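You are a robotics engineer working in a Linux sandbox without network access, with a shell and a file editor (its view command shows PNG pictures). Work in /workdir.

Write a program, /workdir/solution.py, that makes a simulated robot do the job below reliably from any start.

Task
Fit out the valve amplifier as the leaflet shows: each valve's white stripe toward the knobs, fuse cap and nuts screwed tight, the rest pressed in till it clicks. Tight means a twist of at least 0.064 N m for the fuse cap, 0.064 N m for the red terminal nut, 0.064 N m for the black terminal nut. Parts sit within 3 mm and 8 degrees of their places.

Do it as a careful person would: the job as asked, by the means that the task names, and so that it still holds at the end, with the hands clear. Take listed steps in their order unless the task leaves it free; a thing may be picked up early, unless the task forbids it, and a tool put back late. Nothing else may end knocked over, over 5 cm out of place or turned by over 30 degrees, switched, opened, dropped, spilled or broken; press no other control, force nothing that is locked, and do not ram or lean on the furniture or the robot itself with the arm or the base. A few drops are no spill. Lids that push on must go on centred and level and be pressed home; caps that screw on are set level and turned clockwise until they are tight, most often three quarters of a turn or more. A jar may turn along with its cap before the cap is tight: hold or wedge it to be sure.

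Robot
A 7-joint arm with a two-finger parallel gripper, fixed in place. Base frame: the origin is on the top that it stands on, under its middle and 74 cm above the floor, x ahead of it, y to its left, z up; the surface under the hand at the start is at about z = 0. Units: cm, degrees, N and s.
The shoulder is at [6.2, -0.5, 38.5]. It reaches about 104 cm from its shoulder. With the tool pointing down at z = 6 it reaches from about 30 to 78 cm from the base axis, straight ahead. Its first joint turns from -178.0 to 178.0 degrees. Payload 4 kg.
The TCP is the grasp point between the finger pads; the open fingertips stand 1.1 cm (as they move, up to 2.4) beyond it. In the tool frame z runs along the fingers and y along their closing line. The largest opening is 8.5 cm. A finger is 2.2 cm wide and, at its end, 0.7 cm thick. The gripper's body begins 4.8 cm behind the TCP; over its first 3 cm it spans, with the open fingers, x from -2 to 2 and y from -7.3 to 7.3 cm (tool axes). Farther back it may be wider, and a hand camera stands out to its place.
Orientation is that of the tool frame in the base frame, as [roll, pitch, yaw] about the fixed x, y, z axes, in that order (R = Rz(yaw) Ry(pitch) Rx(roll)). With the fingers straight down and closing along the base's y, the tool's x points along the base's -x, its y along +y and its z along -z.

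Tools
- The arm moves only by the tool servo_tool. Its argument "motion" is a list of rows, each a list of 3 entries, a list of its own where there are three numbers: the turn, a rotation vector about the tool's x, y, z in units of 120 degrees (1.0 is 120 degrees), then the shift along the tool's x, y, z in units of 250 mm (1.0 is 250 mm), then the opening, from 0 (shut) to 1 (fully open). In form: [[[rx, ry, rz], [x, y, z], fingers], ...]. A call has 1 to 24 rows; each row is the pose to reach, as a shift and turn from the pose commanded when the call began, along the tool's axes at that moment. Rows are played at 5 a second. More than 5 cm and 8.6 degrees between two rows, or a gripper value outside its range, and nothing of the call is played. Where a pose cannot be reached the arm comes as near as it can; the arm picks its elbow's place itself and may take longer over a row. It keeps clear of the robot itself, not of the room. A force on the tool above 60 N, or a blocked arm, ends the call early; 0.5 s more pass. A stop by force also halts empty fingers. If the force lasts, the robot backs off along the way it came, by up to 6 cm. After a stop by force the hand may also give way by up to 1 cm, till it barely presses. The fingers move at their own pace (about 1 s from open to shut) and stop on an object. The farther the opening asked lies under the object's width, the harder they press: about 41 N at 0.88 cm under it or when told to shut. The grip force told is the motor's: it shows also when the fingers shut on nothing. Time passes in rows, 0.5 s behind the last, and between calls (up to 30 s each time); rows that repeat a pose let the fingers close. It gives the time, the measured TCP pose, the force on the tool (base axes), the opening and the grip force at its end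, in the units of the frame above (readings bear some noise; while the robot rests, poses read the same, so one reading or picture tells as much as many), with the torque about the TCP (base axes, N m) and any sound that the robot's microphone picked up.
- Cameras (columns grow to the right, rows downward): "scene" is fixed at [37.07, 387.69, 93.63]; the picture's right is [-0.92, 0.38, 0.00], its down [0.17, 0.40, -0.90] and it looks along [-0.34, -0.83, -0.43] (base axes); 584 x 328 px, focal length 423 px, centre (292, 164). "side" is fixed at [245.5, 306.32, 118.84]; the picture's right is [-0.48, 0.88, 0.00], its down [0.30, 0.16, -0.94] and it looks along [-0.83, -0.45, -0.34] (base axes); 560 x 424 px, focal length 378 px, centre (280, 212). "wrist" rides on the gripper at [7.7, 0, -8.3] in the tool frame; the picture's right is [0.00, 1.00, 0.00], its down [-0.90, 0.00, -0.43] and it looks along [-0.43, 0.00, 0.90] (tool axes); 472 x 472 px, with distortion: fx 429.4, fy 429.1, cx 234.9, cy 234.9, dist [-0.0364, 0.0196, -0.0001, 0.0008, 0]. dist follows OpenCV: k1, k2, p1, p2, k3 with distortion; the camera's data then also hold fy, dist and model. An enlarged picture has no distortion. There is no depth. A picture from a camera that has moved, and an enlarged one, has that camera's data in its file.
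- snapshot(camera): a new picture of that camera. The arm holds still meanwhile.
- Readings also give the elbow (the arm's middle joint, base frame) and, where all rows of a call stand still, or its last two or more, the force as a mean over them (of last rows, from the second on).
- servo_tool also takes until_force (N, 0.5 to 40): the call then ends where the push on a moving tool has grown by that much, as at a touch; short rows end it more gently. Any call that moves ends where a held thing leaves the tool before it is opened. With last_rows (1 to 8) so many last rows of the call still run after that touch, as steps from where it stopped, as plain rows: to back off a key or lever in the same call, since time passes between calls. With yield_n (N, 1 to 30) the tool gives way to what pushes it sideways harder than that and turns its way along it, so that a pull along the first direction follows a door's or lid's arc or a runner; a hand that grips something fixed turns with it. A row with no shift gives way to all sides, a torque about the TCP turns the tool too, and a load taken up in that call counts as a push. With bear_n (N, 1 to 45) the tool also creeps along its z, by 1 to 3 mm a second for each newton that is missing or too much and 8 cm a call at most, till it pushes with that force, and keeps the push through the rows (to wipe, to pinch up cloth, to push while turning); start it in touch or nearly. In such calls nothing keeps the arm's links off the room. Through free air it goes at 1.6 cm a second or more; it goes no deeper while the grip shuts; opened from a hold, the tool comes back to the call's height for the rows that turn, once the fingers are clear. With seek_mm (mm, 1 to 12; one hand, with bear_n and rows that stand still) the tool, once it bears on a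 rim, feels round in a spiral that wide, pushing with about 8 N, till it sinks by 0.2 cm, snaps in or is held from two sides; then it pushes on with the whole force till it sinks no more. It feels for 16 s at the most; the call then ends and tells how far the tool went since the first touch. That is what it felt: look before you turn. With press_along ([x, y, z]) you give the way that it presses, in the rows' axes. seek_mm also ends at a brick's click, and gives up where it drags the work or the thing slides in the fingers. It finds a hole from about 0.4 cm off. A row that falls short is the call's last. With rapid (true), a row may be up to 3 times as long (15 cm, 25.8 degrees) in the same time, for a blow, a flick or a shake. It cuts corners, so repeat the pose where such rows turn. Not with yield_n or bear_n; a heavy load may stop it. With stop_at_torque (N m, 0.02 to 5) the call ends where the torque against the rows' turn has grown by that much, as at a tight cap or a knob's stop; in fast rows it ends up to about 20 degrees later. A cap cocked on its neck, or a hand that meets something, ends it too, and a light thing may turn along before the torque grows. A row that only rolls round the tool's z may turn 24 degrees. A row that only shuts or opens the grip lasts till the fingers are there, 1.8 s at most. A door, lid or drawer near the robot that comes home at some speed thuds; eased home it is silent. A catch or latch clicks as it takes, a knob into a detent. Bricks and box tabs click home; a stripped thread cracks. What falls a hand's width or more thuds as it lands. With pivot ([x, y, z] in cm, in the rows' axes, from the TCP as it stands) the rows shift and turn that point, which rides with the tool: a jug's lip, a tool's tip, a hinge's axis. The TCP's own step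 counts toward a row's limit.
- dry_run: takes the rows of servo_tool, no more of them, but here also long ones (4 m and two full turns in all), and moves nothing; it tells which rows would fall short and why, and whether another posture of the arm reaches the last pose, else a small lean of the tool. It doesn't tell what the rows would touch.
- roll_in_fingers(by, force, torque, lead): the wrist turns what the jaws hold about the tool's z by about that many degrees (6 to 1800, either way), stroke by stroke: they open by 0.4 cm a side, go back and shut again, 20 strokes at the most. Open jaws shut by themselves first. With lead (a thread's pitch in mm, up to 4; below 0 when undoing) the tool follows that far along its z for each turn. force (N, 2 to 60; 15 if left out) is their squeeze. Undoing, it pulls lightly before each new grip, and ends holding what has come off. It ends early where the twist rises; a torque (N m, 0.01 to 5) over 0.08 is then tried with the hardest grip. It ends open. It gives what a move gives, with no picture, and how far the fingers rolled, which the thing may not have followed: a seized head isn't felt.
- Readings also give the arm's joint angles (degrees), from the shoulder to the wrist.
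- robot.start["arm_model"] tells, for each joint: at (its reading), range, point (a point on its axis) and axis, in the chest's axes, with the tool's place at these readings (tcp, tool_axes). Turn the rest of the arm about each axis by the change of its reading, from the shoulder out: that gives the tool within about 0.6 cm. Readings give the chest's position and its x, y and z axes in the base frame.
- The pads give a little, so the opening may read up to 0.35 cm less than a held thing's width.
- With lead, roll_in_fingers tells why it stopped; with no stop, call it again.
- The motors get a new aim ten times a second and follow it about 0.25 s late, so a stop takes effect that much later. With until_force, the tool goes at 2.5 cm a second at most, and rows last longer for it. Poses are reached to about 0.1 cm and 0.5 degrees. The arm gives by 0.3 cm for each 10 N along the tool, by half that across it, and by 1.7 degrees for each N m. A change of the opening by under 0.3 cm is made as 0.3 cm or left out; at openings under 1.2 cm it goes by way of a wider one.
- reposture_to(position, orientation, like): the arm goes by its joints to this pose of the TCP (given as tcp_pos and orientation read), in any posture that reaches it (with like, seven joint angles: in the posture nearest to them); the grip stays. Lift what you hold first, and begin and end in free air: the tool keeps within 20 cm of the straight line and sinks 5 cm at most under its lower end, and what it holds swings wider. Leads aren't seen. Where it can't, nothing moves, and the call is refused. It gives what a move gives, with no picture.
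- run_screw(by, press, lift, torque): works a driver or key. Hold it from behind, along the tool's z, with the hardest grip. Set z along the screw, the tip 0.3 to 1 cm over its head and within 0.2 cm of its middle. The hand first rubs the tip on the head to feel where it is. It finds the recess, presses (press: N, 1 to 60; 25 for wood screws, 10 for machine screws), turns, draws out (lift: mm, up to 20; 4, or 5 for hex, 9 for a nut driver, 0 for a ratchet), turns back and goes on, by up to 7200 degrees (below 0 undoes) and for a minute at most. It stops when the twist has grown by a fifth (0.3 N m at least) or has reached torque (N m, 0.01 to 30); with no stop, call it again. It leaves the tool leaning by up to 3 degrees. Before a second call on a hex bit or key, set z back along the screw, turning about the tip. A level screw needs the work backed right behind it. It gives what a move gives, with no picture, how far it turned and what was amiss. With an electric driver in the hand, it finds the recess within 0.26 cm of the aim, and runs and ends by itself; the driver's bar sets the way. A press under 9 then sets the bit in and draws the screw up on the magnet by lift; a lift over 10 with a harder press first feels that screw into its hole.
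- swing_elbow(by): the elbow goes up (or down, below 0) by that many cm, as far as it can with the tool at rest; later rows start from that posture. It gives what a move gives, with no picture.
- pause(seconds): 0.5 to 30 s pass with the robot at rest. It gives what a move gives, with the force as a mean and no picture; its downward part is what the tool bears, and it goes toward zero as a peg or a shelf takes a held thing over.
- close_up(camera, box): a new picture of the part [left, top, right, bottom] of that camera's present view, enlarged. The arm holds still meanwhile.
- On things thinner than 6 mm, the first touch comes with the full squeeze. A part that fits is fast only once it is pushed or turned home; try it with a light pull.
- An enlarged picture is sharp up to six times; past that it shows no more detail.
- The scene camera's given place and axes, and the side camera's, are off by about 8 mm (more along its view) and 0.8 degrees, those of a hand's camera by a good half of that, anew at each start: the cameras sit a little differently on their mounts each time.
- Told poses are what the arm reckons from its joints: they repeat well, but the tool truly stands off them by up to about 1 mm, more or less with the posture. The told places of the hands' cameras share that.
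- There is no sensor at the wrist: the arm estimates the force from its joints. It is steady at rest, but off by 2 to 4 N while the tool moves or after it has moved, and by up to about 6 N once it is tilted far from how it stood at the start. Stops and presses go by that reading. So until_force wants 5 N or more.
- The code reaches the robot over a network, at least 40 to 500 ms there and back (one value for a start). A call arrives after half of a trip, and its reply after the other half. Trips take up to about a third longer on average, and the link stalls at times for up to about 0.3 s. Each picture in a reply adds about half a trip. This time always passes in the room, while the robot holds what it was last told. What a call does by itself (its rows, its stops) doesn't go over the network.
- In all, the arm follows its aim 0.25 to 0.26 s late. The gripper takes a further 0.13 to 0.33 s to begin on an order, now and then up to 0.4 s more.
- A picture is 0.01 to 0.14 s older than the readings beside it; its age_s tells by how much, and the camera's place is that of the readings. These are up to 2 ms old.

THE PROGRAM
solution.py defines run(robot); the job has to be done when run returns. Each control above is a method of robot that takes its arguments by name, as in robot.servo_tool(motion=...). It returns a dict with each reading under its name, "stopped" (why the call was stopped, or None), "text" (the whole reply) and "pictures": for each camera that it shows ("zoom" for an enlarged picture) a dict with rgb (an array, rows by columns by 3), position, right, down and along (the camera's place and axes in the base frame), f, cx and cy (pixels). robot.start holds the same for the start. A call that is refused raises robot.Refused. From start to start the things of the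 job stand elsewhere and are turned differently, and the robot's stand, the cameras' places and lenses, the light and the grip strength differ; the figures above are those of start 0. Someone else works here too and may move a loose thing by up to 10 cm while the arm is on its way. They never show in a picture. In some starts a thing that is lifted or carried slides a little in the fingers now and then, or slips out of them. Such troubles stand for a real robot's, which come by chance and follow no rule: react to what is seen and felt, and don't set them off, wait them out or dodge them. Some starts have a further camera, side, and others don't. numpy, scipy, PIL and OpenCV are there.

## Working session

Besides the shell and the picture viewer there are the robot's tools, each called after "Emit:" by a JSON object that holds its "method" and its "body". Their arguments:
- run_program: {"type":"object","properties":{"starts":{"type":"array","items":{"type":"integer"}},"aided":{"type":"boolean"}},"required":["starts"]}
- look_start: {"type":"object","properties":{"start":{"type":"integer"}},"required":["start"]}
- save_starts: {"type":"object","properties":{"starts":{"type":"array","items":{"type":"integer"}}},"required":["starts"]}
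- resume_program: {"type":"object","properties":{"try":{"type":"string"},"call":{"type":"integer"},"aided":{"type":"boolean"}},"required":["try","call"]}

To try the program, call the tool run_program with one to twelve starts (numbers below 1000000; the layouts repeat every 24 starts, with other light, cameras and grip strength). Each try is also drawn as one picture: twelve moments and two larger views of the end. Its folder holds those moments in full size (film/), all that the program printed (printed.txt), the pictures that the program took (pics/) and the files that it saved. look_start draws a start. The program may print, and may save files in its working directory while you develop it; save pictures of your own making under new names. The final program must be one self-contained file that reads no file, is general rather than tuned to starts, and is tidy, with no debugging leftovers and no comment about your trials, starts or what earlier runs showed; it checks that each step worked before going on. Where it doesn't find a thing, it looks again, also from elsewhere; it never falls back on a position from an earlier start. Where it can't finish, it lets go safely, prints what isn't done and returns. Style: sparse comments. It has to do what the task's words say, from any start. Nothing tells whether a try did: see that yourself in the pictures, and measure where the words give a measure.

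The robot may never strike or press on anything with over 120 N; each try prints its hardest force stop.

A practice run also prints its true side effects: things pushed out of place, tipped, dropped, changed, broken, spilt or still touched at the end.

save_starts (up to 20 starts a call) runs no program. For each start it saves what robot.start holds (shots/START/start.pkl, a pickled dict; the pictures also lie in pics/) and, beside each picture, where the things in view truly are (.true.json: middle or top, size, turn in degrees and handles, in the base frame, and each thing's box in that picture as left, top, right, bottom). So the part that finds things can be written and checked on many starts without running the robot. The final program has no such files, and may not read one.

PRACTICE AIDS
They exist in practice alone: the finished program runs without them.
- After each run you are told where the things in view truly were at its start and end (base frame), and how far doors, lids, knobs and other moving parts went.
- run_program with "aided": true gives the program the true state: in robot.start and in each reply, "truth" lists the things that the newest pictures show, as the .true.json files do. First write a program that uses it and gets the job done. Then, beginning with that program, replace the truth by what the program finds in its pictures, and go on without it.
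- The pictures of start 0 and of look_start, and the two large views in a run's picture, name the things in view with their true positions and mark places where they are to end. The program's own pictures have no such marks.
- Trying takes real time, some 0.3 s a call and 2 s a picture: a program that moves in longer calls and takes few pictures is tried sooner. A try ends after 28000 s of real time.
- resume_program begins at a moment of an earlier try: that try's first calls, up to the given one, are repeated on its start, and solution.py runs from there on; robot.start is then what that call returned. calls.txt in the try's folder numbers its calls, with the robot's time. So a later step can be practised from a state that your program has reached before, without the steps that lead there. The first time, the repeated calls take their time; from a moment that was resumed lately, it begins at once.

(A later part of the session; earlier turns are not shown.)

View /workdir/pics/t.png

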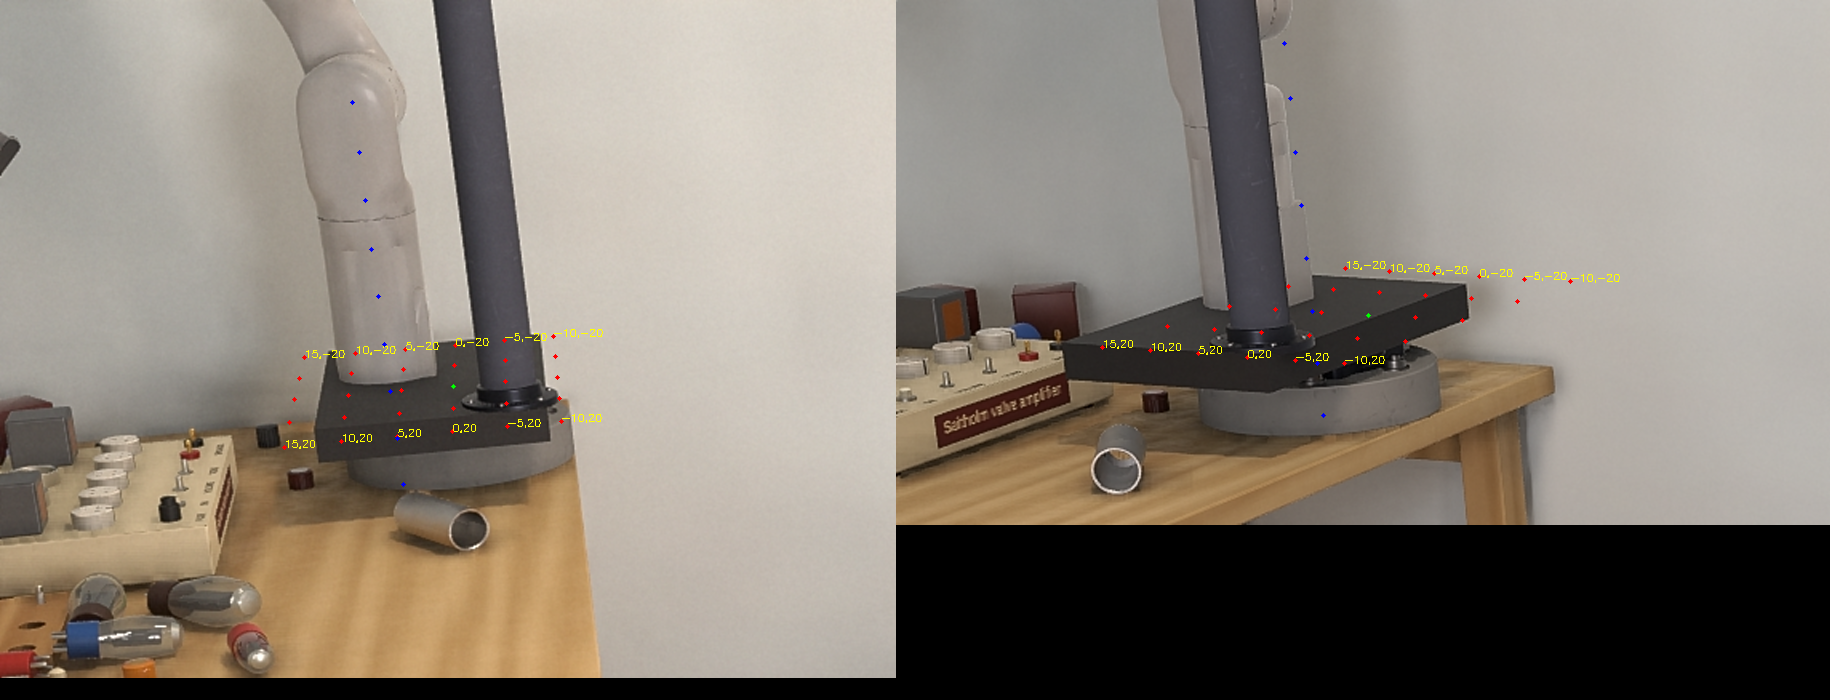

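```bash
cd /workdir
cat > dev/kin0.py <<'EOF'
import numpy as np, cv2, json, pickle
from scipy.spatial.transform import Rotation as Rot
def rodr(a,t):
    K=np.array([[0,-a[2],a[1]],[a[2],0,-a[0]],[-a[1],a[0],0]])
    return np.eye(3)+np.sin(t)[...,None,None]*K+(1-np.cos(t))[...,None,None]*(K@K)
def unit(v): return v/np.linalg.norm(v,axis=-1,keepdims=True)
def wrap(a): return (a+180)%360-180
EZ=np.array([0,0,1.]);EY=np.array([0,1.,0]);EX=np.array([1.,0,0])
class Kin:
    def __init__(s,start):
        m=start['arm_model']; C=np.array(start['chest axes']).T; c=np.array(start['chest position'])
        s.at=np.array(m['at']); s.lim=np.array(m['range'])
        s.pt=np.array(m['point'])@C.T+c; s.ax=unit(np.array(m['axis'])@C.T)
        s.tcp=C@m['tcp']+c; s.R=Rot.from_matrix(C@np.array(m['tool_axes']).T).as_matrix()
        s.L1=np.linalg.norm(s.pt[3]-s.pt[1]); s.L2=np.linalg.norm(s.pt[5]-s.pt[3]); s.L3=np.linalg.norm(s.tcp-s.pt[5])
        s.S=np.array([*s.pt[0,:2],s.pt[1,2]])
    def fk(s,q):
        q=np.radians(np.atleast_2d(q)-s.at); n=len(q)
        R=np.tile(np.eye(3),(n,1,1)); t=np.zeros((n,3)); P=[];A=[]
        for j in range(7):
            P.append(R@s.pt[j]+t); A.append(R@s.ax[j])
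            R=R@rodr(s.ax[j],q[:,j]); t=P[-1]-R@s.pt[j]
        return R@s.tcp+t,R@s.R,np.stack(P,1),np.stack(A,1)
    def follow(s,q,p,R,its=4):
        q=np.atleast_2d(q).astype(float)
        for _ in range(its+1):
            p0,R0,P,A=s.fk(q)
            e=np.concatenate([(p-p0)/30,Rot.from_matrix(R@R0.transpose(0,2,1)).as_rotvec()],1)
            if _==its: break
            J=np.concatenate([np.cross(A,p0[:,None]-P)/30,A],2)
            q=q+np.degrees((J@np.linalg.solve(J.transpose(0,2,1)@J+1e-3*np.eye(6),e[...,None]))[...,0])
        return q,np.linalg.norm(e,axis=1)*30
    def ik(s,p,R,swivels=np.arange(-60,61,15.)):
        W=p-R[:,2]*s.L3; d=W-s.S; D=np.linalg.norm(d); u=d/D
        ca=(s.L1**2+D*D-s.L2**2)/(2*s.L1*D)
        if abs(ca)>=1: return np.zeros((0,7))
        up=unit(EZ-u*u[2]); w=np.radians(swivels)[:,None]
        a=ca*u+np.sqrt(1-ca*ca)*(np.cos(w)*up+np.sin(w)*np.cross(up,u)); f=unit(d-s.L1*a)
        q1=np.arctan2(a[:,1],a[:,0]);q2=np.arccos(a[:,2])
        M=rodr(EZ,q1)@rodr(EY,q2); l=np.einsum('nji,nj->ni',M,f)
        q3=-np.arctan2(l[:,1],l[:,0]);q4=np.arccos(l[:,2])
        M=M@rodr(EZ,-q3)@rodr(EY,q4); N=M.transpose(0,2,1)@R@np.diag([-1,-1,1.])
        q5=-np.arctan2(N[:,1,2],N[:,0,2]);q6=np.arccos(N[:,2,2].clip(-1,1));q7=-np.arctan2(N[:,2,1],-N[:,2,0])
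        q=np.degrees(np.stack([q1,q2,q3,q4,q5,q6,q7],1))
        q=np.vstack([q,q*[1,-1,1,1,1,1,1]+[180,0,180,0,0,0,0]]); q=np.vstack([q,q*[1,1,1,1,1,-1,1]+[0,0,0,0,180,0,180]])
        q,e=s.follow(wrap(q),p,R); q=wrap(q)
        return q[(e<.3)&(np.minimum(q-s.lim[:,0],s.lim[:,1]-q).min(1)>3)]
def pose(r):
    return np.array(r['tcp_pos'],float), Rot.from_euler('xyz',r['orientation'],degrees=True).as_matrix()
def down(yaw,pitch=0):
    c,s=np.cos(np.radians(yaw)),np.sin(np.radians(yaw))
    R=np.array([[c,s,0],[s,-c,0],[0,0,-1.]])
    return R@Rot.from_euler('y',pitch,degrees=True).as_matrix()
EOF
cat > /tmp/t.py <<'EOF'
exec(open('/workdir/dev/kin0.py').read())
np.set_printoptions(precision=2,suppress=True,linewidth=150)
S=[pickle.load(open(f'/workdir/shots/{s}/start.pkl','rb')) for s in range(20)]
k=Kin(S[0])
print(k.fk(np.zeros(7)))
for d in S[:20:3]:
    p,R,_,_=k.fk(d['joint angles']); p1,R1=pose(d)
    print(p-p1,Rot.from_matrix(R[0].T@R1).as_rotvec(degrees=True), d['arm_model']['point'][0], d['chest position'])
print(S[2]['joint angles'],k.ik(*pose(S[2])))
# scene cam in chassis frame
for s in range(20):
    T=[t for c in('scene','wrist','side') for t in json.load(open(f'/workdir/shots/{s}/pics/000_{c}.true.json'))['things'] if t['name']=='amplifier chassis']
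    if T:
        t=T[0];M=rodr(EZ,np.radians(np.array(t['yaw'])))
        print(s,M.T@(S[s]['pictures']['scene']['position']-np.array(t['centre'])),M.T@(-np.array(t['centre'])))
EOF
python3 /tmp/t.py
```

```text
(array([[  5.98,   0.14, 142.96]]), array([[[-1., -0., -0.],
        [ 0., -1., -0.],
        [-0., -0.,  1.]]]), array([[[  5.99,   0.01,  25.66],
        [  5.99,  -0.52,  38.49],
        [  5.98,  -1.17,  59.53],
        [  5.99,  -0.53,  80.58],
        [  5.99,   0.11, 101.41],
        [  5.98,   0.12, 112.01],
        [  5.98,   0.15, 128.76]]]), array([[[ 0.,  0.,  1.],
        [ 0.,  1.,  0.],
        [ 0.,  0., -1.],
        [ 0.,  1.,  0.],
        [ 0.,  0., -1.],
        [ 0.,  1.,  0.],
        [ 0.,  0., -1.]]]))
[[ 0.03 -0.05  0.06]] [-0.03  0.12 -0.13] [6.0, 0.0, -12.83] [-0.01, 0.01, 38.49]
[[ 0.03  0.07 -0.01]] [ 0.05 -0.01 -0.02] [6.0, 0.0, -12.83] [0.0, 0.01, 38.47]
[[-0.05  0.06  0.01]] [ 0.06 -0.02 -0.02] [6.0, 0.0, -12.83] [0.0, -0.0, 38.47]
[[-0.03  0.02  0.02]] [-0.03 -0.06 -0.05] [6.0, 0.0, -12.83] [-0.01, -0.01, 38.47]
[[0.04 0.01 0.04]] [0.01 0.1  0.05] [6.0, 0.0, -12.83] [0.01, -0.01, 38.48]
[[-0.02  0.05  0.08]] [ 0.03  0.05 -0.04] [6.0, 0.0, -12.83] [0.0, -0.01, 38.47]
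[[0.03 0.02 0.03]] [-0.01 -0.   -0.  ] [6.0, 0.0, -12.83] [-0.01, -0.02, 38.48]
[46.2, 26.0, -8.0, 100.3, 4.4, 53.9, 124.3] [[   8.81   54.19  -82.25   98.99   55.19   78.52   78.53]
 [  11.4    44.83  -69.16   99.07   45.03   68.93   87.28]
 [  18.07   36.12  -52.59   99.29   32.45   61.05   98.5 ]
 [  31.26   29.05  -29.8    99.77   17.1    55.67  112.53]
 [  51.73   25.62    0.01  100.57    0.09   53.75  128.44]
 [  72.87   27.28   30.28  101.41  -16.18   55.61  144.07]
 [  87.51   33.16   54.21  101.93  -30.46   60.83  157.93]
 [  95.4    41.56   71.89  102.18  -42.49   68.84  169.44]
 [-165.81  -34.72  126.58  101.94   32.05   59.84  100.67]
 [-152.03  -28.    150.09  101.49   16.74   54.87  115.52]
 [-110.3   -28.18 -149.71   99.93  -16.56   56.3   147.11]
 [ -96.25  -34.53 -126.48   99.44  -31.     62.03  160.26]
 [ -88.65  -42.79 -109.35   99.21  -42.94   70.05  170.83]
 [   8.82   54.14  -82.29   99.09 -124.84  -78.48 -101.58]
 [  11.42   44.78  -69.18   99.16 -135.    -68.89  -92.81]
 [  18.12   36.07  -52.61   99.35 -147.56  -61.02  -81.59]
 [  31.34   29.02  -29.81   99.8  -162.91  -55.66  -67.57]
 [  72.95   27.3    30.28  101.36  163.82  -55.63  -36.03]
 [  87.57   33.2    54.2   101.85  149.52  -60.87  -22.16]
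 [  95.43   41.61   71.88  102.08  137.49  -68.89  -10.66]
 [  98.62   51.19   85.59  102.17  127.69  -78.91   -1.56]
 [-165.75  -34.67  126.57  102.   -147.97  -59.81  -79.41]
 [-151.94  -27.98  150.08  101.52 -163.27  -54.87  -64.58]
 [-110.22  -28.2  -149.72   99.87  163.45  -56.33  -32.99]
 [ -96.2   -34.57 -126.49   99.36  148.99  -62.08  -19.84]
 [ -88.63  -42.83 -109.37   99.11  137.05  -70.1    -9.27]
 [ -85.33  -51.97  -95.87   99.    127.26  -79.77   -0.91]]
0 [-286.35 -273.95   88.33] [ 14.   -26.02  -5.3 ]
1 [-334.96 -259.1    85.02] [ 19.  -31.   -5.3]
3 [-49.24 -32.54  65.3 ] [ 14.   -26.02  -5.3 ]
4 [-278.42 -222.78  144.56] [ 14.  -31.   -5.3]
5 [-313.81 -202.57   86.84] [ 14.  -31.   -5.3]
6 [-328.63  -36.     96.43] [ 14.   -30.97  -5.3 ]
9 [-281.94 -216.45  142.82] [ 14.   -30.97  -5.3 ]
10 [-282.9  -216.31  142.15] [ 19.  -26.   -5.3]
11 [-316.31 -138.08   95.04] [ 19.  -31.   -5.3]
13 [-281.39 -203.41  149.94] [ 19.  -31.   -5.3]
14 [-321.31 -231.15  142.67] [ 14.   -26.02  -5.3 ]
17 [-292.08 -174.39  140.72] [ 14.   -30.97  -5.3 ]
19 [-308.07 -220.98   94.54] [ 19.02 -31.04  -5.3 ]
```

```bash
cd /workdir; cat dev/kin0.py > solution.py; cat >> solution.py <<'EOF'
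import time
np.set_printoptions(precision=1,suppress=True,linewidth=150)
def run(robot):
    k=Kin(robot.start); st={'r':robot.start}; out=[]
    def go(p,R,ok=None):
        q0=np.array(st['r']['joint angles']); Q=k.ik(p,R)
        if len(Q)==0: print('no ik'); return False
        cost=np.abs(Q-q0)@[1,1,1,1,.3,.5,.3]+3*np.abs(k.fk(Q)[2][:,3,2]-82)
        for q in Q[np.argsort(cost)]:
            path=q0+(q-q0)*np.linspace(0,1,20)[:,None]
            t,_,P,_=k.fk(path)
            if t[:,2].min()<33: continue
            if ok and not ok(np.vstack([t,P[:,3],P[:,5]])): continue
            t0=st['r']['time_s']
            try: st['r']=r=robot.reposture_to(position=list(p),orientation=list(Rot.from_matrix(R).as_euler('xyz',degrees=True)),like=list(q))
            except robot.Refused as e: print('refused',e,q0,q); continue
            print(q,np.array(r['joint angles'])-q,np.array(r['tcp_pos'])-p,round(r['time_s']-t0,1),round(np.abs(q-q0).max()),r['stopped']); return True
        print('none'); return False
    def snap():
        r=robot.snapshot(camera='wrist'); s=st['r']
        out.append(dict(pic=r['pictures']['wrist'],truth=r.get('truth'),pose=pose(s),q=s['joint angles'])); return r['truth']
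    p,R=pose(robot.start)
    st['r']=robot.servo_tool(motion=[[[0,0,0],[0,0,-(40-p[2])/25*i/4],1] for i in range(1,5)])
    def view(X,h,ok=None):
        az=np.degrees(np.arctan2(X[1],X[0]-6))
        for tilt,dy in ((20,45),(20,90),(10,45),(0,45),(30,45),(20,135),(-10,45),(-20,45)):
            sg=-1 if st['r']['joint angles'][6]>0 else 1
            for yaw in (az+180+sg*dy,az+180-sg*dy):
                R=down(yaw,tilt); al=R@[-.43,0,.9]; p=np.array([*X,0])-al*h/-al[2]-R@[7.7,0,-8.3]
                if len(k.ik(p,R)) and go(p,R,ok): return snap()
        print('no view',X)
    T=view([31,4],52); c=[t for t in T if t['name']=='amplifier chassis'][0]
    M=rodr(EZ,np.radians(np.array(c['yaw']))); C=np.array(c['centre'])
    def ok(P):
        L=(P-C)@M
        return L[:,0].max()<34 and L[:,1].max()<30 and np.hypot(P[:,0]+5,P[:,1]-13).min()>14
    for u,v in((28,-12),(26,12),(-2,6),(-32,12),(-32,-14),(-5,-18)):
        view((C+M@[u,v,0])[:2],52,ok)
    pickle.dump((out,c),open('survey.pkl','wb'))
EOF
```

```text
(no output)
```

Emit:
{"method": "run_program", "body": {"starts": [0], "aided": true}}

```text
start 0: the program ran to its end; ended at 28 s after 15 calls; force stops 0; side effects: none; picture: runs/008_start0/film.png
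truly, at the start (base frame, cm): fuse middle [47.1, 5.5, 1.6], turned -135.0 degrees; transformer cover middle [15.4, -35.3, 2.9], turned -49.0 degrees; small valve middle [62.5, 18.8, 1.4], turned -2.0 degrees; small valve middle [73.5, 5.9, 1.4], turned -126.0 degrees; valve shield middle [19.7, 8.4, 2.1], turned 17.0 degrees; valve shield middle [35.9, 18.4, 2.1], turned 38.0 degrees; medium valve middle [49.9, -6.9, 1.8], turned -84.0 degrees; large valve middle [65.5, 12.7, 5.9], turned 139.0 degrees; large valve middle [51.8, 19.7, 2.0], turned -84.0 degrees; valve holder middle [54.5, 7.8, 0.8], turned -135.0 degrees; leaflet middle [47.6, -27.8, 13.3], turned -135.0 degrees; thumb wheel middle [68.9, 13.8, 0.4], turned -135.0 degrees; amplifier chassis middle [28.3, -8.5, 5.3], turned -135.0 degrees; tailpiece middle [70.9, 19.9, 0.6], turned -135.0 degrees
truly, at the end (base frame, cm): fuse middle [47.1, 5.5, 1.6], turned -135.0 degrees; transformer cover middle [15.4, -35.3, 2.9], turned -49.0 degrees; capacitor middle [6.2, -17.4, 1.8], turned -60.0 degrees; lamp lens middle [30.8, 28.9, 0.8], turned 19.0 degrees; small valve middle [73.5, 5.9, 1.4], turned -126.0 degrees; valve shield middle [19.7, 8.4, 2.1], turned 17.0 degrees; valve shield middle [35.9, 18.4, 2.1], turned 38.0 degrees; large valve middle [65.5, 12.7, 5.9], turned 139.0 degrees; large valve middle [51.8, 19.7, 2.0], turned -84.0 degrees; amplifier chassis middle [28.3, -8.5, 5.3], turned -135.0 degrees
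[  21.2    4.4    0.1  103.7   10.7   88.8 -148.8] [ 0.8 -0.1  1.  -0.  -0.2  0.1  0.1] [ 0. -0.  0.] 3.3 53 None
[ -92.7   -1.6    0.1  110.    10.2   89.  -150.7] [15.1 -0.5 14.5  0.5  0.4  0.1 -0.9] [ 0. -0. -0.] 6.4 115 None
[ -61.8   20.2    0.    83.3   11.7   92.8 -144.9] [ 2.4 -0.1  3.5  0.2 -1.  -0.3  1.2] [ 0.  0. -0.] 2.8 27 None
[ -11.5   10.7    0.1   96.3   11.2   89.7 -147.2] [-0.9 -0.  -1.5  0.1  0.4  0.  -0.7] [ 0.  0. -0.] 3.6 48 None
[  12.5   45.1    0.    40.4   13.1  109.9 -138.6] [-0.2  0.1 -0.3 -0.3  0.   0.2 -0.1] [ 0.  0. -0.] 4.0 56 None
[  42.4   26.9    0.    72.9   12.    96.2 -143.3] [ 0.  -0.  -0.1 -0.1  0.   0.2 -0.2] [0. 0. 0.] 2.8 33 None
[  48.    -9.1    0.2  116.5    9.2   90.4 -153.6] [-4.1 -0.1 -3.4 -0.1 -0.3 -0.2  0.9] [ 0.  0. -0.] 3.4 44 None
```

```bash
cd /workdir; ls runs/008*
```

```text
calls.txt
film
film.png
pics
printed.txt
solution.py
survey.pkl
```

```bash
cd /workdir; sed -i 's/^            print(q,np.array.*$/            return True/' solution.py; cp solution.py dev/survey0.py
cat > dev/ortho.py <<'EOF'
import sys,glob
exec(open('/workdir/dev/kin0.py').read())
def ortho(f,S=8):
    out,c=pickle.load(open(f,'rb'))
    M=rodr(EZ,np.radians(np.array(c['yaw']))); C=np.array(c['centre']);C[2]=0
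    u,v=np.meshgrid(np.arange(-62,52,1/S),np.arange(45,-42,-1/S))
    P=C+np.stack([u,v,0*u],-1)@M.T
    img=np.zeros(u.shape+(3,),np.uint8); best=np.full(u.shape,1e9)
    for o in out:
        p=o['pic']; d=P-p['position']; z=d@p['along']; x=d@p['right']/z; y=d@p['down']/z; r2=x*x+y*y; k=1+p['dist'][0]*r2+p['dist'][1]*r2*r2
        a=p['cx']+p['f']*x*k; b=p['cy']+p['fy']*y*k
        ok=(z>0)&(a>0)&(a<471)&(b>0)&(b<471)&~((b>315)&(abs(a-235)>125))
        sc=np.hypot(d[...,0],d[...,1]); m=ok&(sc<best); best[m]=sc[m]
        img[m]=cv2.remap(p['rgb'][...,::-1].copy(),a.astype('f4'),b.astype('f4'),1)[m]
    T={}
    for o in out:
        for t in o['truth']: T[(t['name'],tuple(t['centre']))]=t
    return img,T,M,C
if __name__=='__main__':
    ims=[]
    for f in sys.argv[2:]:
        img,T,M,C=ortho(f+'/survey.pkl',float(sys.argv[1]));S=float(sys.argv[1])
        px=lambda X:tuple(((M.T@(np.array(X)-C))[:2]*[S,-S]+[62*S,45*S]).astype(int).tolist())
        cv2.circle(img,px([6,0,0]),int(24*S),(0,255,255),1)
        cv2.polylines(img,[np.array([px([12,-15,0]),px([12,20,0]),px([-9,20,0]),px([-9,-15,0])])],True,(0,255,0))
        cv2.putText(img,f.split('_')[-1],(5,20),0,.7,(255,255,255))
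        ims.append(img)
    n=1 if len(ims)==1 else 2 if len(ims)<=4 else 3
    while len(ims)%n: ims.append(0*ims[0])
    cv2.imwrite('/workdir/pics/t.png',np.vstack([np.hstack(ims[i:i+n]) for i in range(0,len(ims),n)]))
EOF
python3 dev/ortho.py 10 runs/008_start0
```

```text
(no output)
```

View /workdir/pics/t.png

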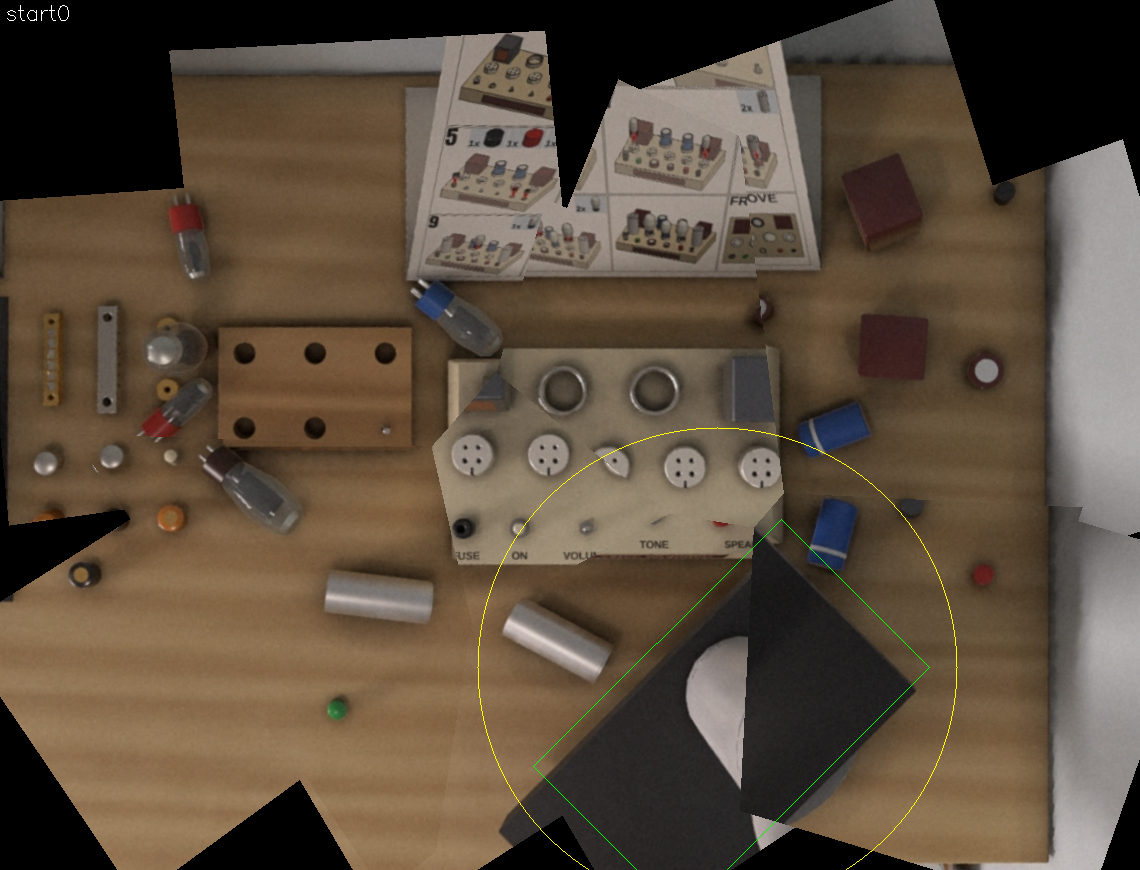

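Emit:
{"method": "run_program", "body": {"starts": [1,2,3,4,5,6,7,8,9,10], "aided": true}}

```text
start 1: the program crashed; ended at 5 s after 3 calls; force stops 0; side effects: none; picture: runs/009_start1/film.png
truly, at the start (base frame, cm): transformer cover middle [53.0, -15.5, 2.9], turned -14.0 degrees; transformer cover middle [43.2, -19.8, 2.9], turned -57.0 degrees; capacitor middle [45.4, -0.3, 1.8], turned -89.0 degrees; small valve middle [35.9, 60.5, 1.4], turned 78.0 degrees; valve shield middle [55.3, 50.8, 2.1], turned -116.0 degrees; valve shield middle [1.6, 29.9, 2.1], turned 121.0 degrees; medium valve middle [26.9, 57.0, 2.0], turned -87.0 degrees; large valve middle [21.1, 48.4, 2.0], turned -132.0 degrees; large valve middle [29.5, 48.1, 2.0], turned -1.0 degrees; leaflet middle [58.4, 19.0, 13.3], turned -90.0 degrees; amplifier chassis middle [31.0, 19.0, 5.3], turned -90.0 degrees
truly, at the end (base frame, cm): transformer cover middle [53.0, -15.5, 2.9], turned -14.0 degrees; transformer cover middle [43.2, -19.8, 2.9], turned -57.0 degrees; capacitor middle [45.4, -0.3, 1.8], turned -89.0 degrees; capacitor middle [41.4, -10.7, 1.8], turned -84.0 degrees; fuse cap middle [19.1, -14.6, 1.2], turned -160.0 degrees; red terminal nut middle [23.3, -8.9, 0.9], turned 118.0 degrees; black terminal nut middle [34.6, -16.0, 0.9], turned 32.0 degrees; lamp lens middle [24.5, 39.5, 0.8], turned -165.0 degrees; large knob middle [30.8, -9.9, 0.9], turned 7.0 degrees; small knob middle [15.1, 4.1, 0.9], turned 168.0 degrees; small valve middle [35.9, 60.5, 1.4], turned 78.0 degrees; valve shield middle [55.3, 50.8, 2.1], turned -116.0 degrees; valve shield middle [1.6, 29.9, 2.1], turned 121.0 degrees; medium valve middle [26.9,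 57.0, 2.0], turned -87.0 degrees; large valve middle [21.1, 48.4, 2.0], turned -132.0 degrees; large valve middle [29.5, 48.1, 2.0], turned -1.0 degrees
Traceback (most recent call last):
  File "solution.py", line 85, in run
    T=view([31,4],52); c=[t for t in T if t['name']=='amplifier chassis'][0]
                         ~~~~~~~~~~~~~~~~~~~~~~~~~~~~~~~~~~~~~~~~~~~~~~~~^^^
IndexError: list index out of range

start 2: the program ran to its end; ended at 35 s after 15 calls; force stops 0; side effects: none; picture: runs/009_start2/film.png
truly, at the start (base frame, cm): transformer cover middle [29.1, -50.4, 2.9], turned -35.0 degrees; lamp lens middle [43.4, 20.8, 0.8], turned 35.0 degrees; small valve middle [32.2, 31.2, 1.4], turned -112.0 degrees; valve shield middle [72.0, -9.1, 2.1], turned -82.0 degrees; valve shield middle [31.2, 16.2, 2.1], turned -145.0 degrees; medium valve middle [50.3, 15.9, 1.8], turned 106.0 degrees; large valve middle [70.8, 6.8, 2.1], turned -162.0 degrees; large valve middle [55.7, -3.1, 6.3], turned -135.0 degrees; orange knob middle [59.0, 23.6, 0.8], turned -135.0 degrees; black knob middle [61.2, 33.6, 0.8], turned -135.0 degrees; black knob middle [63.1, 27.7, 0.8], turned -135.0 degrees; switch tip middle [63.2, 19.4, 0.9], turned -135.0 degrees; orange knob middle [67.2, 31.8, 0.8], turned -135.0 degrees; cap nut middle [67.3, 23.5, 0.8], turned -135.0 degrees
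truly, at the end (base frame, cm): fuse middle [50.6, 2.0, 1.6], turned -135.0 degrees; transformer cover middle [29.1, -50.4, 2.9], turned -35.0 degrees; lamp lens middle [43.4, 20.8, 0.8], turned 35.0 degrees; small valve middle [19.8, 6.7, 1.4], turned 30.0 degrees; small valve middle [32.2, 31.2, 1.4], turned -112.0 degrees; valve shield middle [72.0, -9.1, 2.1], turned -82.0 degrees; valve shield middle [31.2, 16.2, 2.1], turned -145.0 degrees; medium valve middle [50.3, 15.9, 1.8], turned 106.0 degrees; large valve middle [70.8, 6.8, 2.1], turned -162.0 degrees; large valve middle [55.7, -3.1, 6.3], turned -135.0 degrees; amplifier chassis middle [31.8, -12.0, 5.3], turned -135.0 degrees
none

start 3: the program ran to its end; ended at 25 s after 15 calls; force stops 0; side effects: none; picture: runs/009_start3/film.png
truly, at the start (base frame, cm): transformer cover middle [18.4, -33.7, 2.9], turned 142.0 degrees; transformer cover middle [23.5, -56.9, 2.9], turned -143.0 degrees; capacitor middle [-2.0, -25.6, 1.8], turned -76.0 degrees; capacitor middle [10.3, -26.0, 1.8], turned -144.0 degrees; black terminal nut middle [27.9, -28.6, 0.9], turned 33.0 degrees; lamp lens middle [39.0, -18.0, 0.8], turned 161.0 degrees; large knob middle [7.8, -36.9, 0.9], turned -76.0 degrees; small valve middle [59.2, -1.9, 1.4], turned 178.0 degrees; small valve middle [44.1, -13.2, 1.4], turned -31.0 degrees; valve shield middle [21.6, 14.5, 2.1], turned 44.0 degrees; valve shield middle [42.1, 20.9, 2.1], turned -162.0 degrees; medium valve middle [53.1, 19.6, 1.8], turned -75.0 degrees; large valve middle [70.5, -5.8, 2.0], turned -163.0 degrees; large valve middle [36.4, 29.8, 2.0], turned 98.0 degrees; leaflet middle [47.6, -27.8, 13.3], turned -135.0 degrees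; amplifier chassis middle [28.3, -8.5, 5.3], turned -135.0 degrees
truly, at the end (base frame, cm): fuse middle [47.1, 5.5, 1.6], turned -135.0 degrees; transformer cover middle [18.4, -33.7, 2.9], turned 142.0 degrees; transformer cover middle [23.5, -56.9, 2.9], turned -143.0 degrees; capacitor middle [-2.0, -25.6, 1.8], turned -76.0 degrees; capacitor middle [10.3, -26.0, 1.8], turned -144.0 degrees; lamp lens middle [39.0, -18.0, 0.8], turned 161.0 degrees; large knob middle [7.8, -36.9, 0.9], turned -76.0 degrees; small valve middle [59.2, -1.9, 1.4], turned 178.0 degrees; small valve middle [44.1, -13.2, 1.4], turned -31.0 degrees; valve shield middle [21.6, 14.5, 2.1], turned 44.0 degrees; valve shield middle [42.1, 20.9, 2.1], turned -162.0 degrees; medium valve middle [53.1, 19.6, 1.8], turned -75.0 degrees; large valve middle [70.5, -5.8, 2.0], turned -163.0 degrees; large valve middle [36.4, 29.8, 2.0], turned 98.0 degrees; amplifier chassis middle [28.3, -8.5, 5.3], turned -135.0 degrees

start 4: the program ran to its end; ended at 39 s after 15 calls; force stops 0; side effects: none; picture: runs/009_start4/film.png
truly, at the start (base frame, cm): fuse middle [34.4, 37.2, 1.6], turned -90.0 degrees; transformer cover middle [52.7, -12.8, 2.9], turned -3.0 degrees; transformer cover middle [41.5, -10.2, 2.9], turned -31.0 degrees; black terminal nut middle [44.4, 0.6, 0.9], turned -60.0 degrees; small valve middle [53.0, 40.4, 1.4], turned 28.0 degrees; valve shield middle [24.8, 38.4, 2.1], turned -180.0 degrees; valve shield middle [16.2, 14.5, 2.1], turned -86.0 degrees; medium valve middle [8.6, 38.4, 1.8], turned 2.0 degrees; large valve middle [29.3, 50.0, 2.0], turned -177.0 degrees; large valve middle [52.3, 59.2, 2.0], turned -119.0 degrees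; leaflet middle [58.4, 14.0, 13.3], turned -90.0 degrees; amplifier chassis middle [31.0, 14.0, 5.3], turned -90.0 degrees
truly, at the end (base frame, cm): fuse middle [34.4, 37.2, 1.6], turned -90.0 degrees; transformer cover middle [52.7, -12.8, 2.9], turned -3.0 degrees; red terminal nut middle [25.2, -6.6, 0.9], turned 57.0 degrees; small valve middle [21.2, 47.6, 1.4], turned -100.0 degrees; valve shield middle [24.8, 38.4, 2.1], turned -180.0 degrees; valve shield middle [16.2, 14.5, 2.1], turned -86.0 degrees; medium valve middle [8.6, 38.4, 1.8], turned 2.0 degrees; large valve middle [29.3, 50.0, 2.0], turned -177.0 degrees; large valve middle [52.3, 59.2, 2.0], turned -119.0 degrees; amplifier chassis middle [31.0, 14.0, 5.3], turned -90.0 degrees
none

start 5: the program ran to its end; ended at 38 s after 15 calls; force stops 0; side effects: none; picture: runs/009_start5/film.png
truly, at the start (base frame, cm): lamp lens middle [48.8, 38.1, 0.8], turned -103.0 degrees; small valve middle [57.2, 42.1, 1.4], turned -133.0 degrees; valve shield middle [11.4, 27.5, 2.1], turned -157.0 degrees; valve shield middle [25.3, 40.6, 2.1], turned 173.0 degrees; medium valve middle [4.6, 53.7, 1.8], turned 8.0 degrees; large valve middle [46.6, 44.6, 2.0], turned 5.0 degrees; large valve middle [41.6, 37.2, 6.3], turned -90.0 degrees; leaflet middle [58.4, 14.0, 13.3], turned -90.0 degrees; amplifier chassis middle [31.0, 14.0, 5.3], turned -90.0 degrees; valve holder middle [38.0, 44.0, 0.8], turned -90.0 degrees
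truly, at the end (base frame, cm): fuse middle [34.4, 37.2, 1.6], turned -90.0 degrees; valve shield middle [11.4, 27.5, 2.1], turned -157.0 degrees; valve shield middle [25.3, 40.6, 2.1], turned 173.0 degrees; medium valve middle [4.6, 53.7, 1.8], turned 8.0 degrees; large valve middle [46.6, 44.6, 2.0], turned 5.0 degrees; large valve middle [41.6, 37.2, 6.3], turned -90.0 degrees; amplifier chassis middle [31.0, 14.0, 5.3], turned -90.0 degrees
none

start 6: the program ran to its end; ended at 25 s after 15 calls; force stops 0; side effects: none; picture: runs/009_start6/film.png
truly, at the start (base frame, cm): fuse middle [50.6, 2.0, 1.6], turned -135.0 degrees; transformer cover middle [25.2, -48.2, 2.9], turned -126.0 degrees; lamp lens middle [66.1, -1.9, 0.8], turned -171.0 degrees; small valve middle [52.4, -9.5, 1.4], turned 117.0 degrees; small valve middle [70.5, -11.7, 1.4], turned -122.0 degrees; valve shield middle [47.6, 15.9, 2.1], turned -68.0 degrees; valve shield middle [41.3, 29.9, 2.1], turned 73.0 degrees; medium valve middle [75.9, 6.5, 1.8], turned 166.0 degrees; large valve middle [66.2, 13.0, 2.0], turned -141.0 degrees; large valve middle [32.9, 16.5, 2.0], turned 40.0 degrees; leaflet middle [51.2, -31.4, 13.3], turned -135.0 degrees; valve holder middle [58.0, 4.2, 0.8], turned -135.0 degrees; amplifier chassis middle [31.8, -12.0, 5.3], turned -135.0 degrees; thumb wheel middle [72.5, 10.2, 0.4], turned -135.0 degrees; thumb wheel middle [68.3, 14.5, 0.4], turned -135.0 degrees
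truly, at the end (base frame, cm): fuse middle [50.6, 2.0, 1.6], turned -135.0 degrees; transformer cover middle [25.2, -48.2, 2.9], turned -126.0 degrees; small valve middle [70.5, -11.7, 1.4], turned -122.0 degrees; valve shield middle [47.6, 15.9, 2.1], turned -68.0 degrees; valve shield middle [41.3, 29.9, 2.1], turned 73.0 degrees; medium valve middle [75.9, 6.5, 1.8], turned 166.0 degrees; large valve middle [66.2, 13.0, 2.0], turned -141.0 degrees; large valve middle [32.9, 16.5, 2.0], turned 40.0 degrees; amplifier chassis middle [31.8, -12.0, 5.3], turned -135.0 degrees

start 7: the program ran to its end; ended at 38 s after 15 calls; force stops 0; side effects: none; picture: runs/009_start7/film.png
truly, at the start (base frame, cm): fuse middle [49.7, 2.3, 1.6], turned -134.0 degrees; transformer cover middle [12.4, -45.6, 2.9], turned -33.0 degrees; small valve middle [50.9, -11.1, 1.4], turned 144.0 degrees; small valve middle [74.4, -11.3, 1.4], turned -153.0 degrees; valve shield middle [48.9, 22.9, 2.1], turned 52.0 degrees; valve shield middle [25.8, 13.7, 2.1], turned -163.0 degrees; medium valve middle [66.3, 12.9, 1.8], turned -150.0 degrees; large valve middle [64.3, -4.2, 2.0], turned 138.0 degrees; valve holder middle [57.0, 4.8, 0.8], turned -134.0 degrees; switch tip middle [63.2, 19.4, 0.9], turned -135.0 degrees; orange knob middle [59.0, 23.6, 0.8], turned -135.0 degrees; thumb wheel middle [68.3, 14.5, 0.4], turned -135.0 degrees; thumb wheel middle [72.5, 10.2, 0.4], turned -135.0 degrees; cap nut middle [67.3, 23.5, 0.8], turned -135.0 degrees; black knob middle [63.1, 27.7, 0.8], turned -135.0 degrees; tailpiece middle [74.4, 16.4, 0.6], turned -135.0 degrees
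truly, at the end (base frame, cm): transformer cover middle [12.4, -45.6, 2.9], turned -33.0 degrees; lamp lens middle [41.3, 12.1, 0.8], turned -173.0 degrees; small knob middle [34.5, -29.1, 0.9], turned -74.0 degrees; valve shield middle [48.9, 22.9, 2.1], turned 52.0 degrees; valve shield middle [25.8, 13.7, 2.1], turned -163.0 degrees; medium valve middle [66.3, 12.9, 1.8], turned -150.0 degrees; large valve middle [38.3, 28.0, 2.0], turned 172.0 degrees; large valve middle [64.3, -4.2, 2.0], turned 138.0 degrees; amplifier chassis middle [31.8, -12.0, 5.3], turned -135.0 degrees
none

start 8: the program crashed; ended at 6 s after 3 calls; force stops 0; side effects: none; picture: runs/009_start8/film.png
truly, at the start (base frame, cm): fuse middle [34.4, 37.2, 1.6], turned -90.0 degrees; transformer cover middle [42.5, -10.5, 2.9], turned -90.0 degrees; transformer cover middle [40.0, -24.5, 2.9], turned 58.0 degrees; capacitor middle [54.3, -18.5, 1.8], turned 153.0 degrees; lamp lens middle [23.8, 51.2, 0.8], turned -110.0 degrees; large knob middle [18.8, -12.7, 0.9], turned 24.0 degrees; small valve middle [47.8, 45.9, 1.4], turned 165.0 degrees; small valve middle [54.5, 42.5, 1.4], turned -99.0 degrees; valve shield middle [24.0, 43.8, 2.1], turned -10.0 degrees; valve shield middle [12.6, 24.3, 2.1], turned -87.0 degrees; medium valve middle [11.0, 37.2, 1.8], turned -115.0 degrees; large valve middle [43.1, 61.6, 2.1], turned -80.0 degrees; large valve middle [44.7, 29.4, 2.0], turned -3.0 degrees; orange knob middle [25.0, 58.4, 0.8], turned -90.0 degrees; black knob middle [19.5, 67.0, 0.8], turned -90.0 degrees; black knob middle [25.0, 64.2, 0.8], turned -90.0 degrees
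truly, at the end (base frame, cm): transformer cover middle [42.5, -10.5, 2.9], turned -90.0 degrees; transformer cover middle [40.0, -24.5, 2.9], turned 58.0 degrees; capacitor middle [32.6, -7.9, 1.8], turned -156.0 degrees; capacitor middle [54.3, -18.5, 1.8], turned 153.0 degrees; fuse cap middle [29.8, -18.2, 1.2], turned 128.0 degrees; red terminal nut middle [21.2, -19.6, 0.9], turned -33.0 degrees; black terminal nut middle [17.1, -6.8, 0.9], turned 125.0 degrees; large knob middle [18.8, -12.7, 0.9], turned 24.0 degrees; small knob middle [39.8, -16.6, 0.9], turned -79.0 degrees; small valve middle [47.8, 45.9, 1.4], turned 165.0 degrees; small valve middle [54.5, 42.5, 1.4], turned -99.0 degrees; valve shield middle [24.0, 43.8, 2.1], turned -10.0 degrees; valve shield middle [12.6, 24.3, 2.1], turned -87.0 degrees; medium valve middle [11.0, 37.2, 1.8], turned -115.0 degrees; large valve middle [43.1, 61.6, 2.1], turned -80.0 degrees; large valve middle [44.7, 29.4, 2.0], turned -3.0 degrees
Traceback (most recent call last):
  File "solution.py", line 85, in run
    T=view([31,4],52); c=[t for t in T if t['name']=='amplifier chassis'][0]
                         ~~~~~~~~~~~~~~~~~~~~~~~~~~~~~~~~~~~~~~~~~~~~~~~~^^^
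IndexError: list index out of range

start 9: the program ran to its end; ended at 37 s after 15 calls; force stops 0; side effects: none; picture: runs/009_start9/film.png
truly, at the start (base frame, cm): fuse middle [50.6, 2.0, 1.6], turned -135.0 degrees; transformer cover middle [10.6, -45.2, 2.9], turned -134.0 degrees; lamp lens middle [46.9, 19.0, 0.8], turned -167.0 degrees; small valve middle [47.7, 7.9, 1.4], turned 124.0 degrees; small valve middle [61.7, 17.9, 1.4], turned 62.0 degrees; valve shield middle [72.5, -4.5, 2.1], turned 149.0 degrees; valve shield middle [39.4, 12.8, 2.1], turned -64.0 degrees; medium valve middle [70.4, 9.0, 1.8], turned 14.0 degrees; large valve middle [31.1, 24.6, 2.0], turned 49.0 degrees; large valve middle [19.9, 11.2, 2.0], turned -26.0 degrees; valve holder middle [58.0, 4.2, 0.8], turned -135.0 degrees; thumb wheel middle [68.1, 14.6, 0.4], turned -136.0 degrees; switch tip middle [63.3, 19.5, 0.9], turned -134.0 degrees; thumb wheel middle [72.5, 10.2, 0.4], turned -135.0 degrees; amplifier chassis middle [31.8, -12.0, 5.3], turned -135.0 degrees; orange knob middle [59.0, 23.6, 0.8], turned -135.0 degrees
truly, at the end (base frame, cm): transformer cover middle [10.6, -45.2, 2.9], turned -134.0 degrees; red terminal nut middle [7.7, -15.9, 0.9], turned -163.0 degrees; lamp lens middle [46.9, 19.0, 0.8], turned -167.0 degrees; small valve middle [47.7, 7.9, 1.4], turned 124.0 degrees; small valve middle [61.7, 17.9, 1.4], turned 62.0 degrees; valve shield middle [72.5, -4.5, 2.1], turned 149.0 degrees; valve shield middle [39.4, 12.8, 2.1], turned -64.0 degrees; medium valve middle [70.4, 9.0, 1.8], turned 14.0 degrees; large valve middle [31.1, 24.6, 2.0], turned 49.0 degrees; large valve middle [19.9, 11.2, 2.0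], turned -26.0 degrees; amplifier chassis middle [31.8, -12.0, 5.3], turned -135.0 degrees
none

start 10: the program ran to its end; ended at 36 s after 16 calls; force stops 0; side effects: none; picture: runs/009_start10/film.png
truly, at the start (base frame, cm): transformer cover middle [38.3, -3.1, 2.9], turned 12.0 degrees; transformer cover middle [51.8, -10.1, 2.9], turned 162.0 degrees; capacitor middle [36.6, -11.8, 1.8], turned -149.0 degrees; red terminal nut middle [44.0, -11.4, 0.9], turned -87.0 degrees; valve shield middle [13.1, 44.0, 2.1], turned -114.0 degrees; valve shield middle [47.5, 49.9, 2.1], turned 40.0 degrees; medium valve middle [49.6, 60.4, 1.8], turned 79.0 degrees; large valve middle [6.2, 61.3, 2.0], turned 144.0 degrees; large valve middle [39.7, 33.6, 2.0], turned -3.0 degrees; leaflet middle [53.4, 19.0, 13.3], turned -90.0 degrees; amplifier chassis middle [26.0, 19.0, 5.3], turned -90.0 degrees
truly, at the end (base frame, cm): fuse middle [29.4, 42.2, 1.6], turned -90.0 degrees; transformer cover middle [51.8, -10.1, 2.9], turned 162.0 degrees; lamp lens middle [22.7, 52.5, 0.8], turned -178.0 degrees; small knob middle [17.5, -5.5, 0.9], turned 130.0 degrees; small valve middle [23.0, 41.9, 1.4], turned -29.0 degrees; small valve middle [4.8, 30.5, 1.4], turned -44.0 degrees; valve shield middle [13.1, 44.0, 2.1], turned -114.0 degrees; valve shield middle [47.5, 49.9, 2.1], turned 40.0 degrees; medium valve middle [49.6, 60.4, 1.8], turned 79.0 degrees; large valve middle [6.2, 61.3, 2.0], turned 144.0 degrees; large valve middle [39.7, 33.6, 2.0], turned -3.0 degrees; amplifier chassis middle [26.0, 19.0, 5.3], turned -90.0 degrees
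none
refused it found no way there; nothing moved [-62.5  14.6 -71.7 102.3  -0.7  87.2 133.7] [  70.6   31.1  138.4  120.9   -1.3   90.5 -109.9]
```

```bash
cd /workdir; ls runs
```

```text
002_start1
003_start1
004_start0
005_start0
006_start1
007_start1
008_start0
009_start1
009_start10
009_start2
009_start3
009_start4
009_start5
009_start6
009_start7
009_start8
009_start9
```

```bash
cd /workdir; python3 dev/ortho.py 5.6 runs/009_start{2,3,4,5,6,7,9,10}
```

```text
(no output)
```

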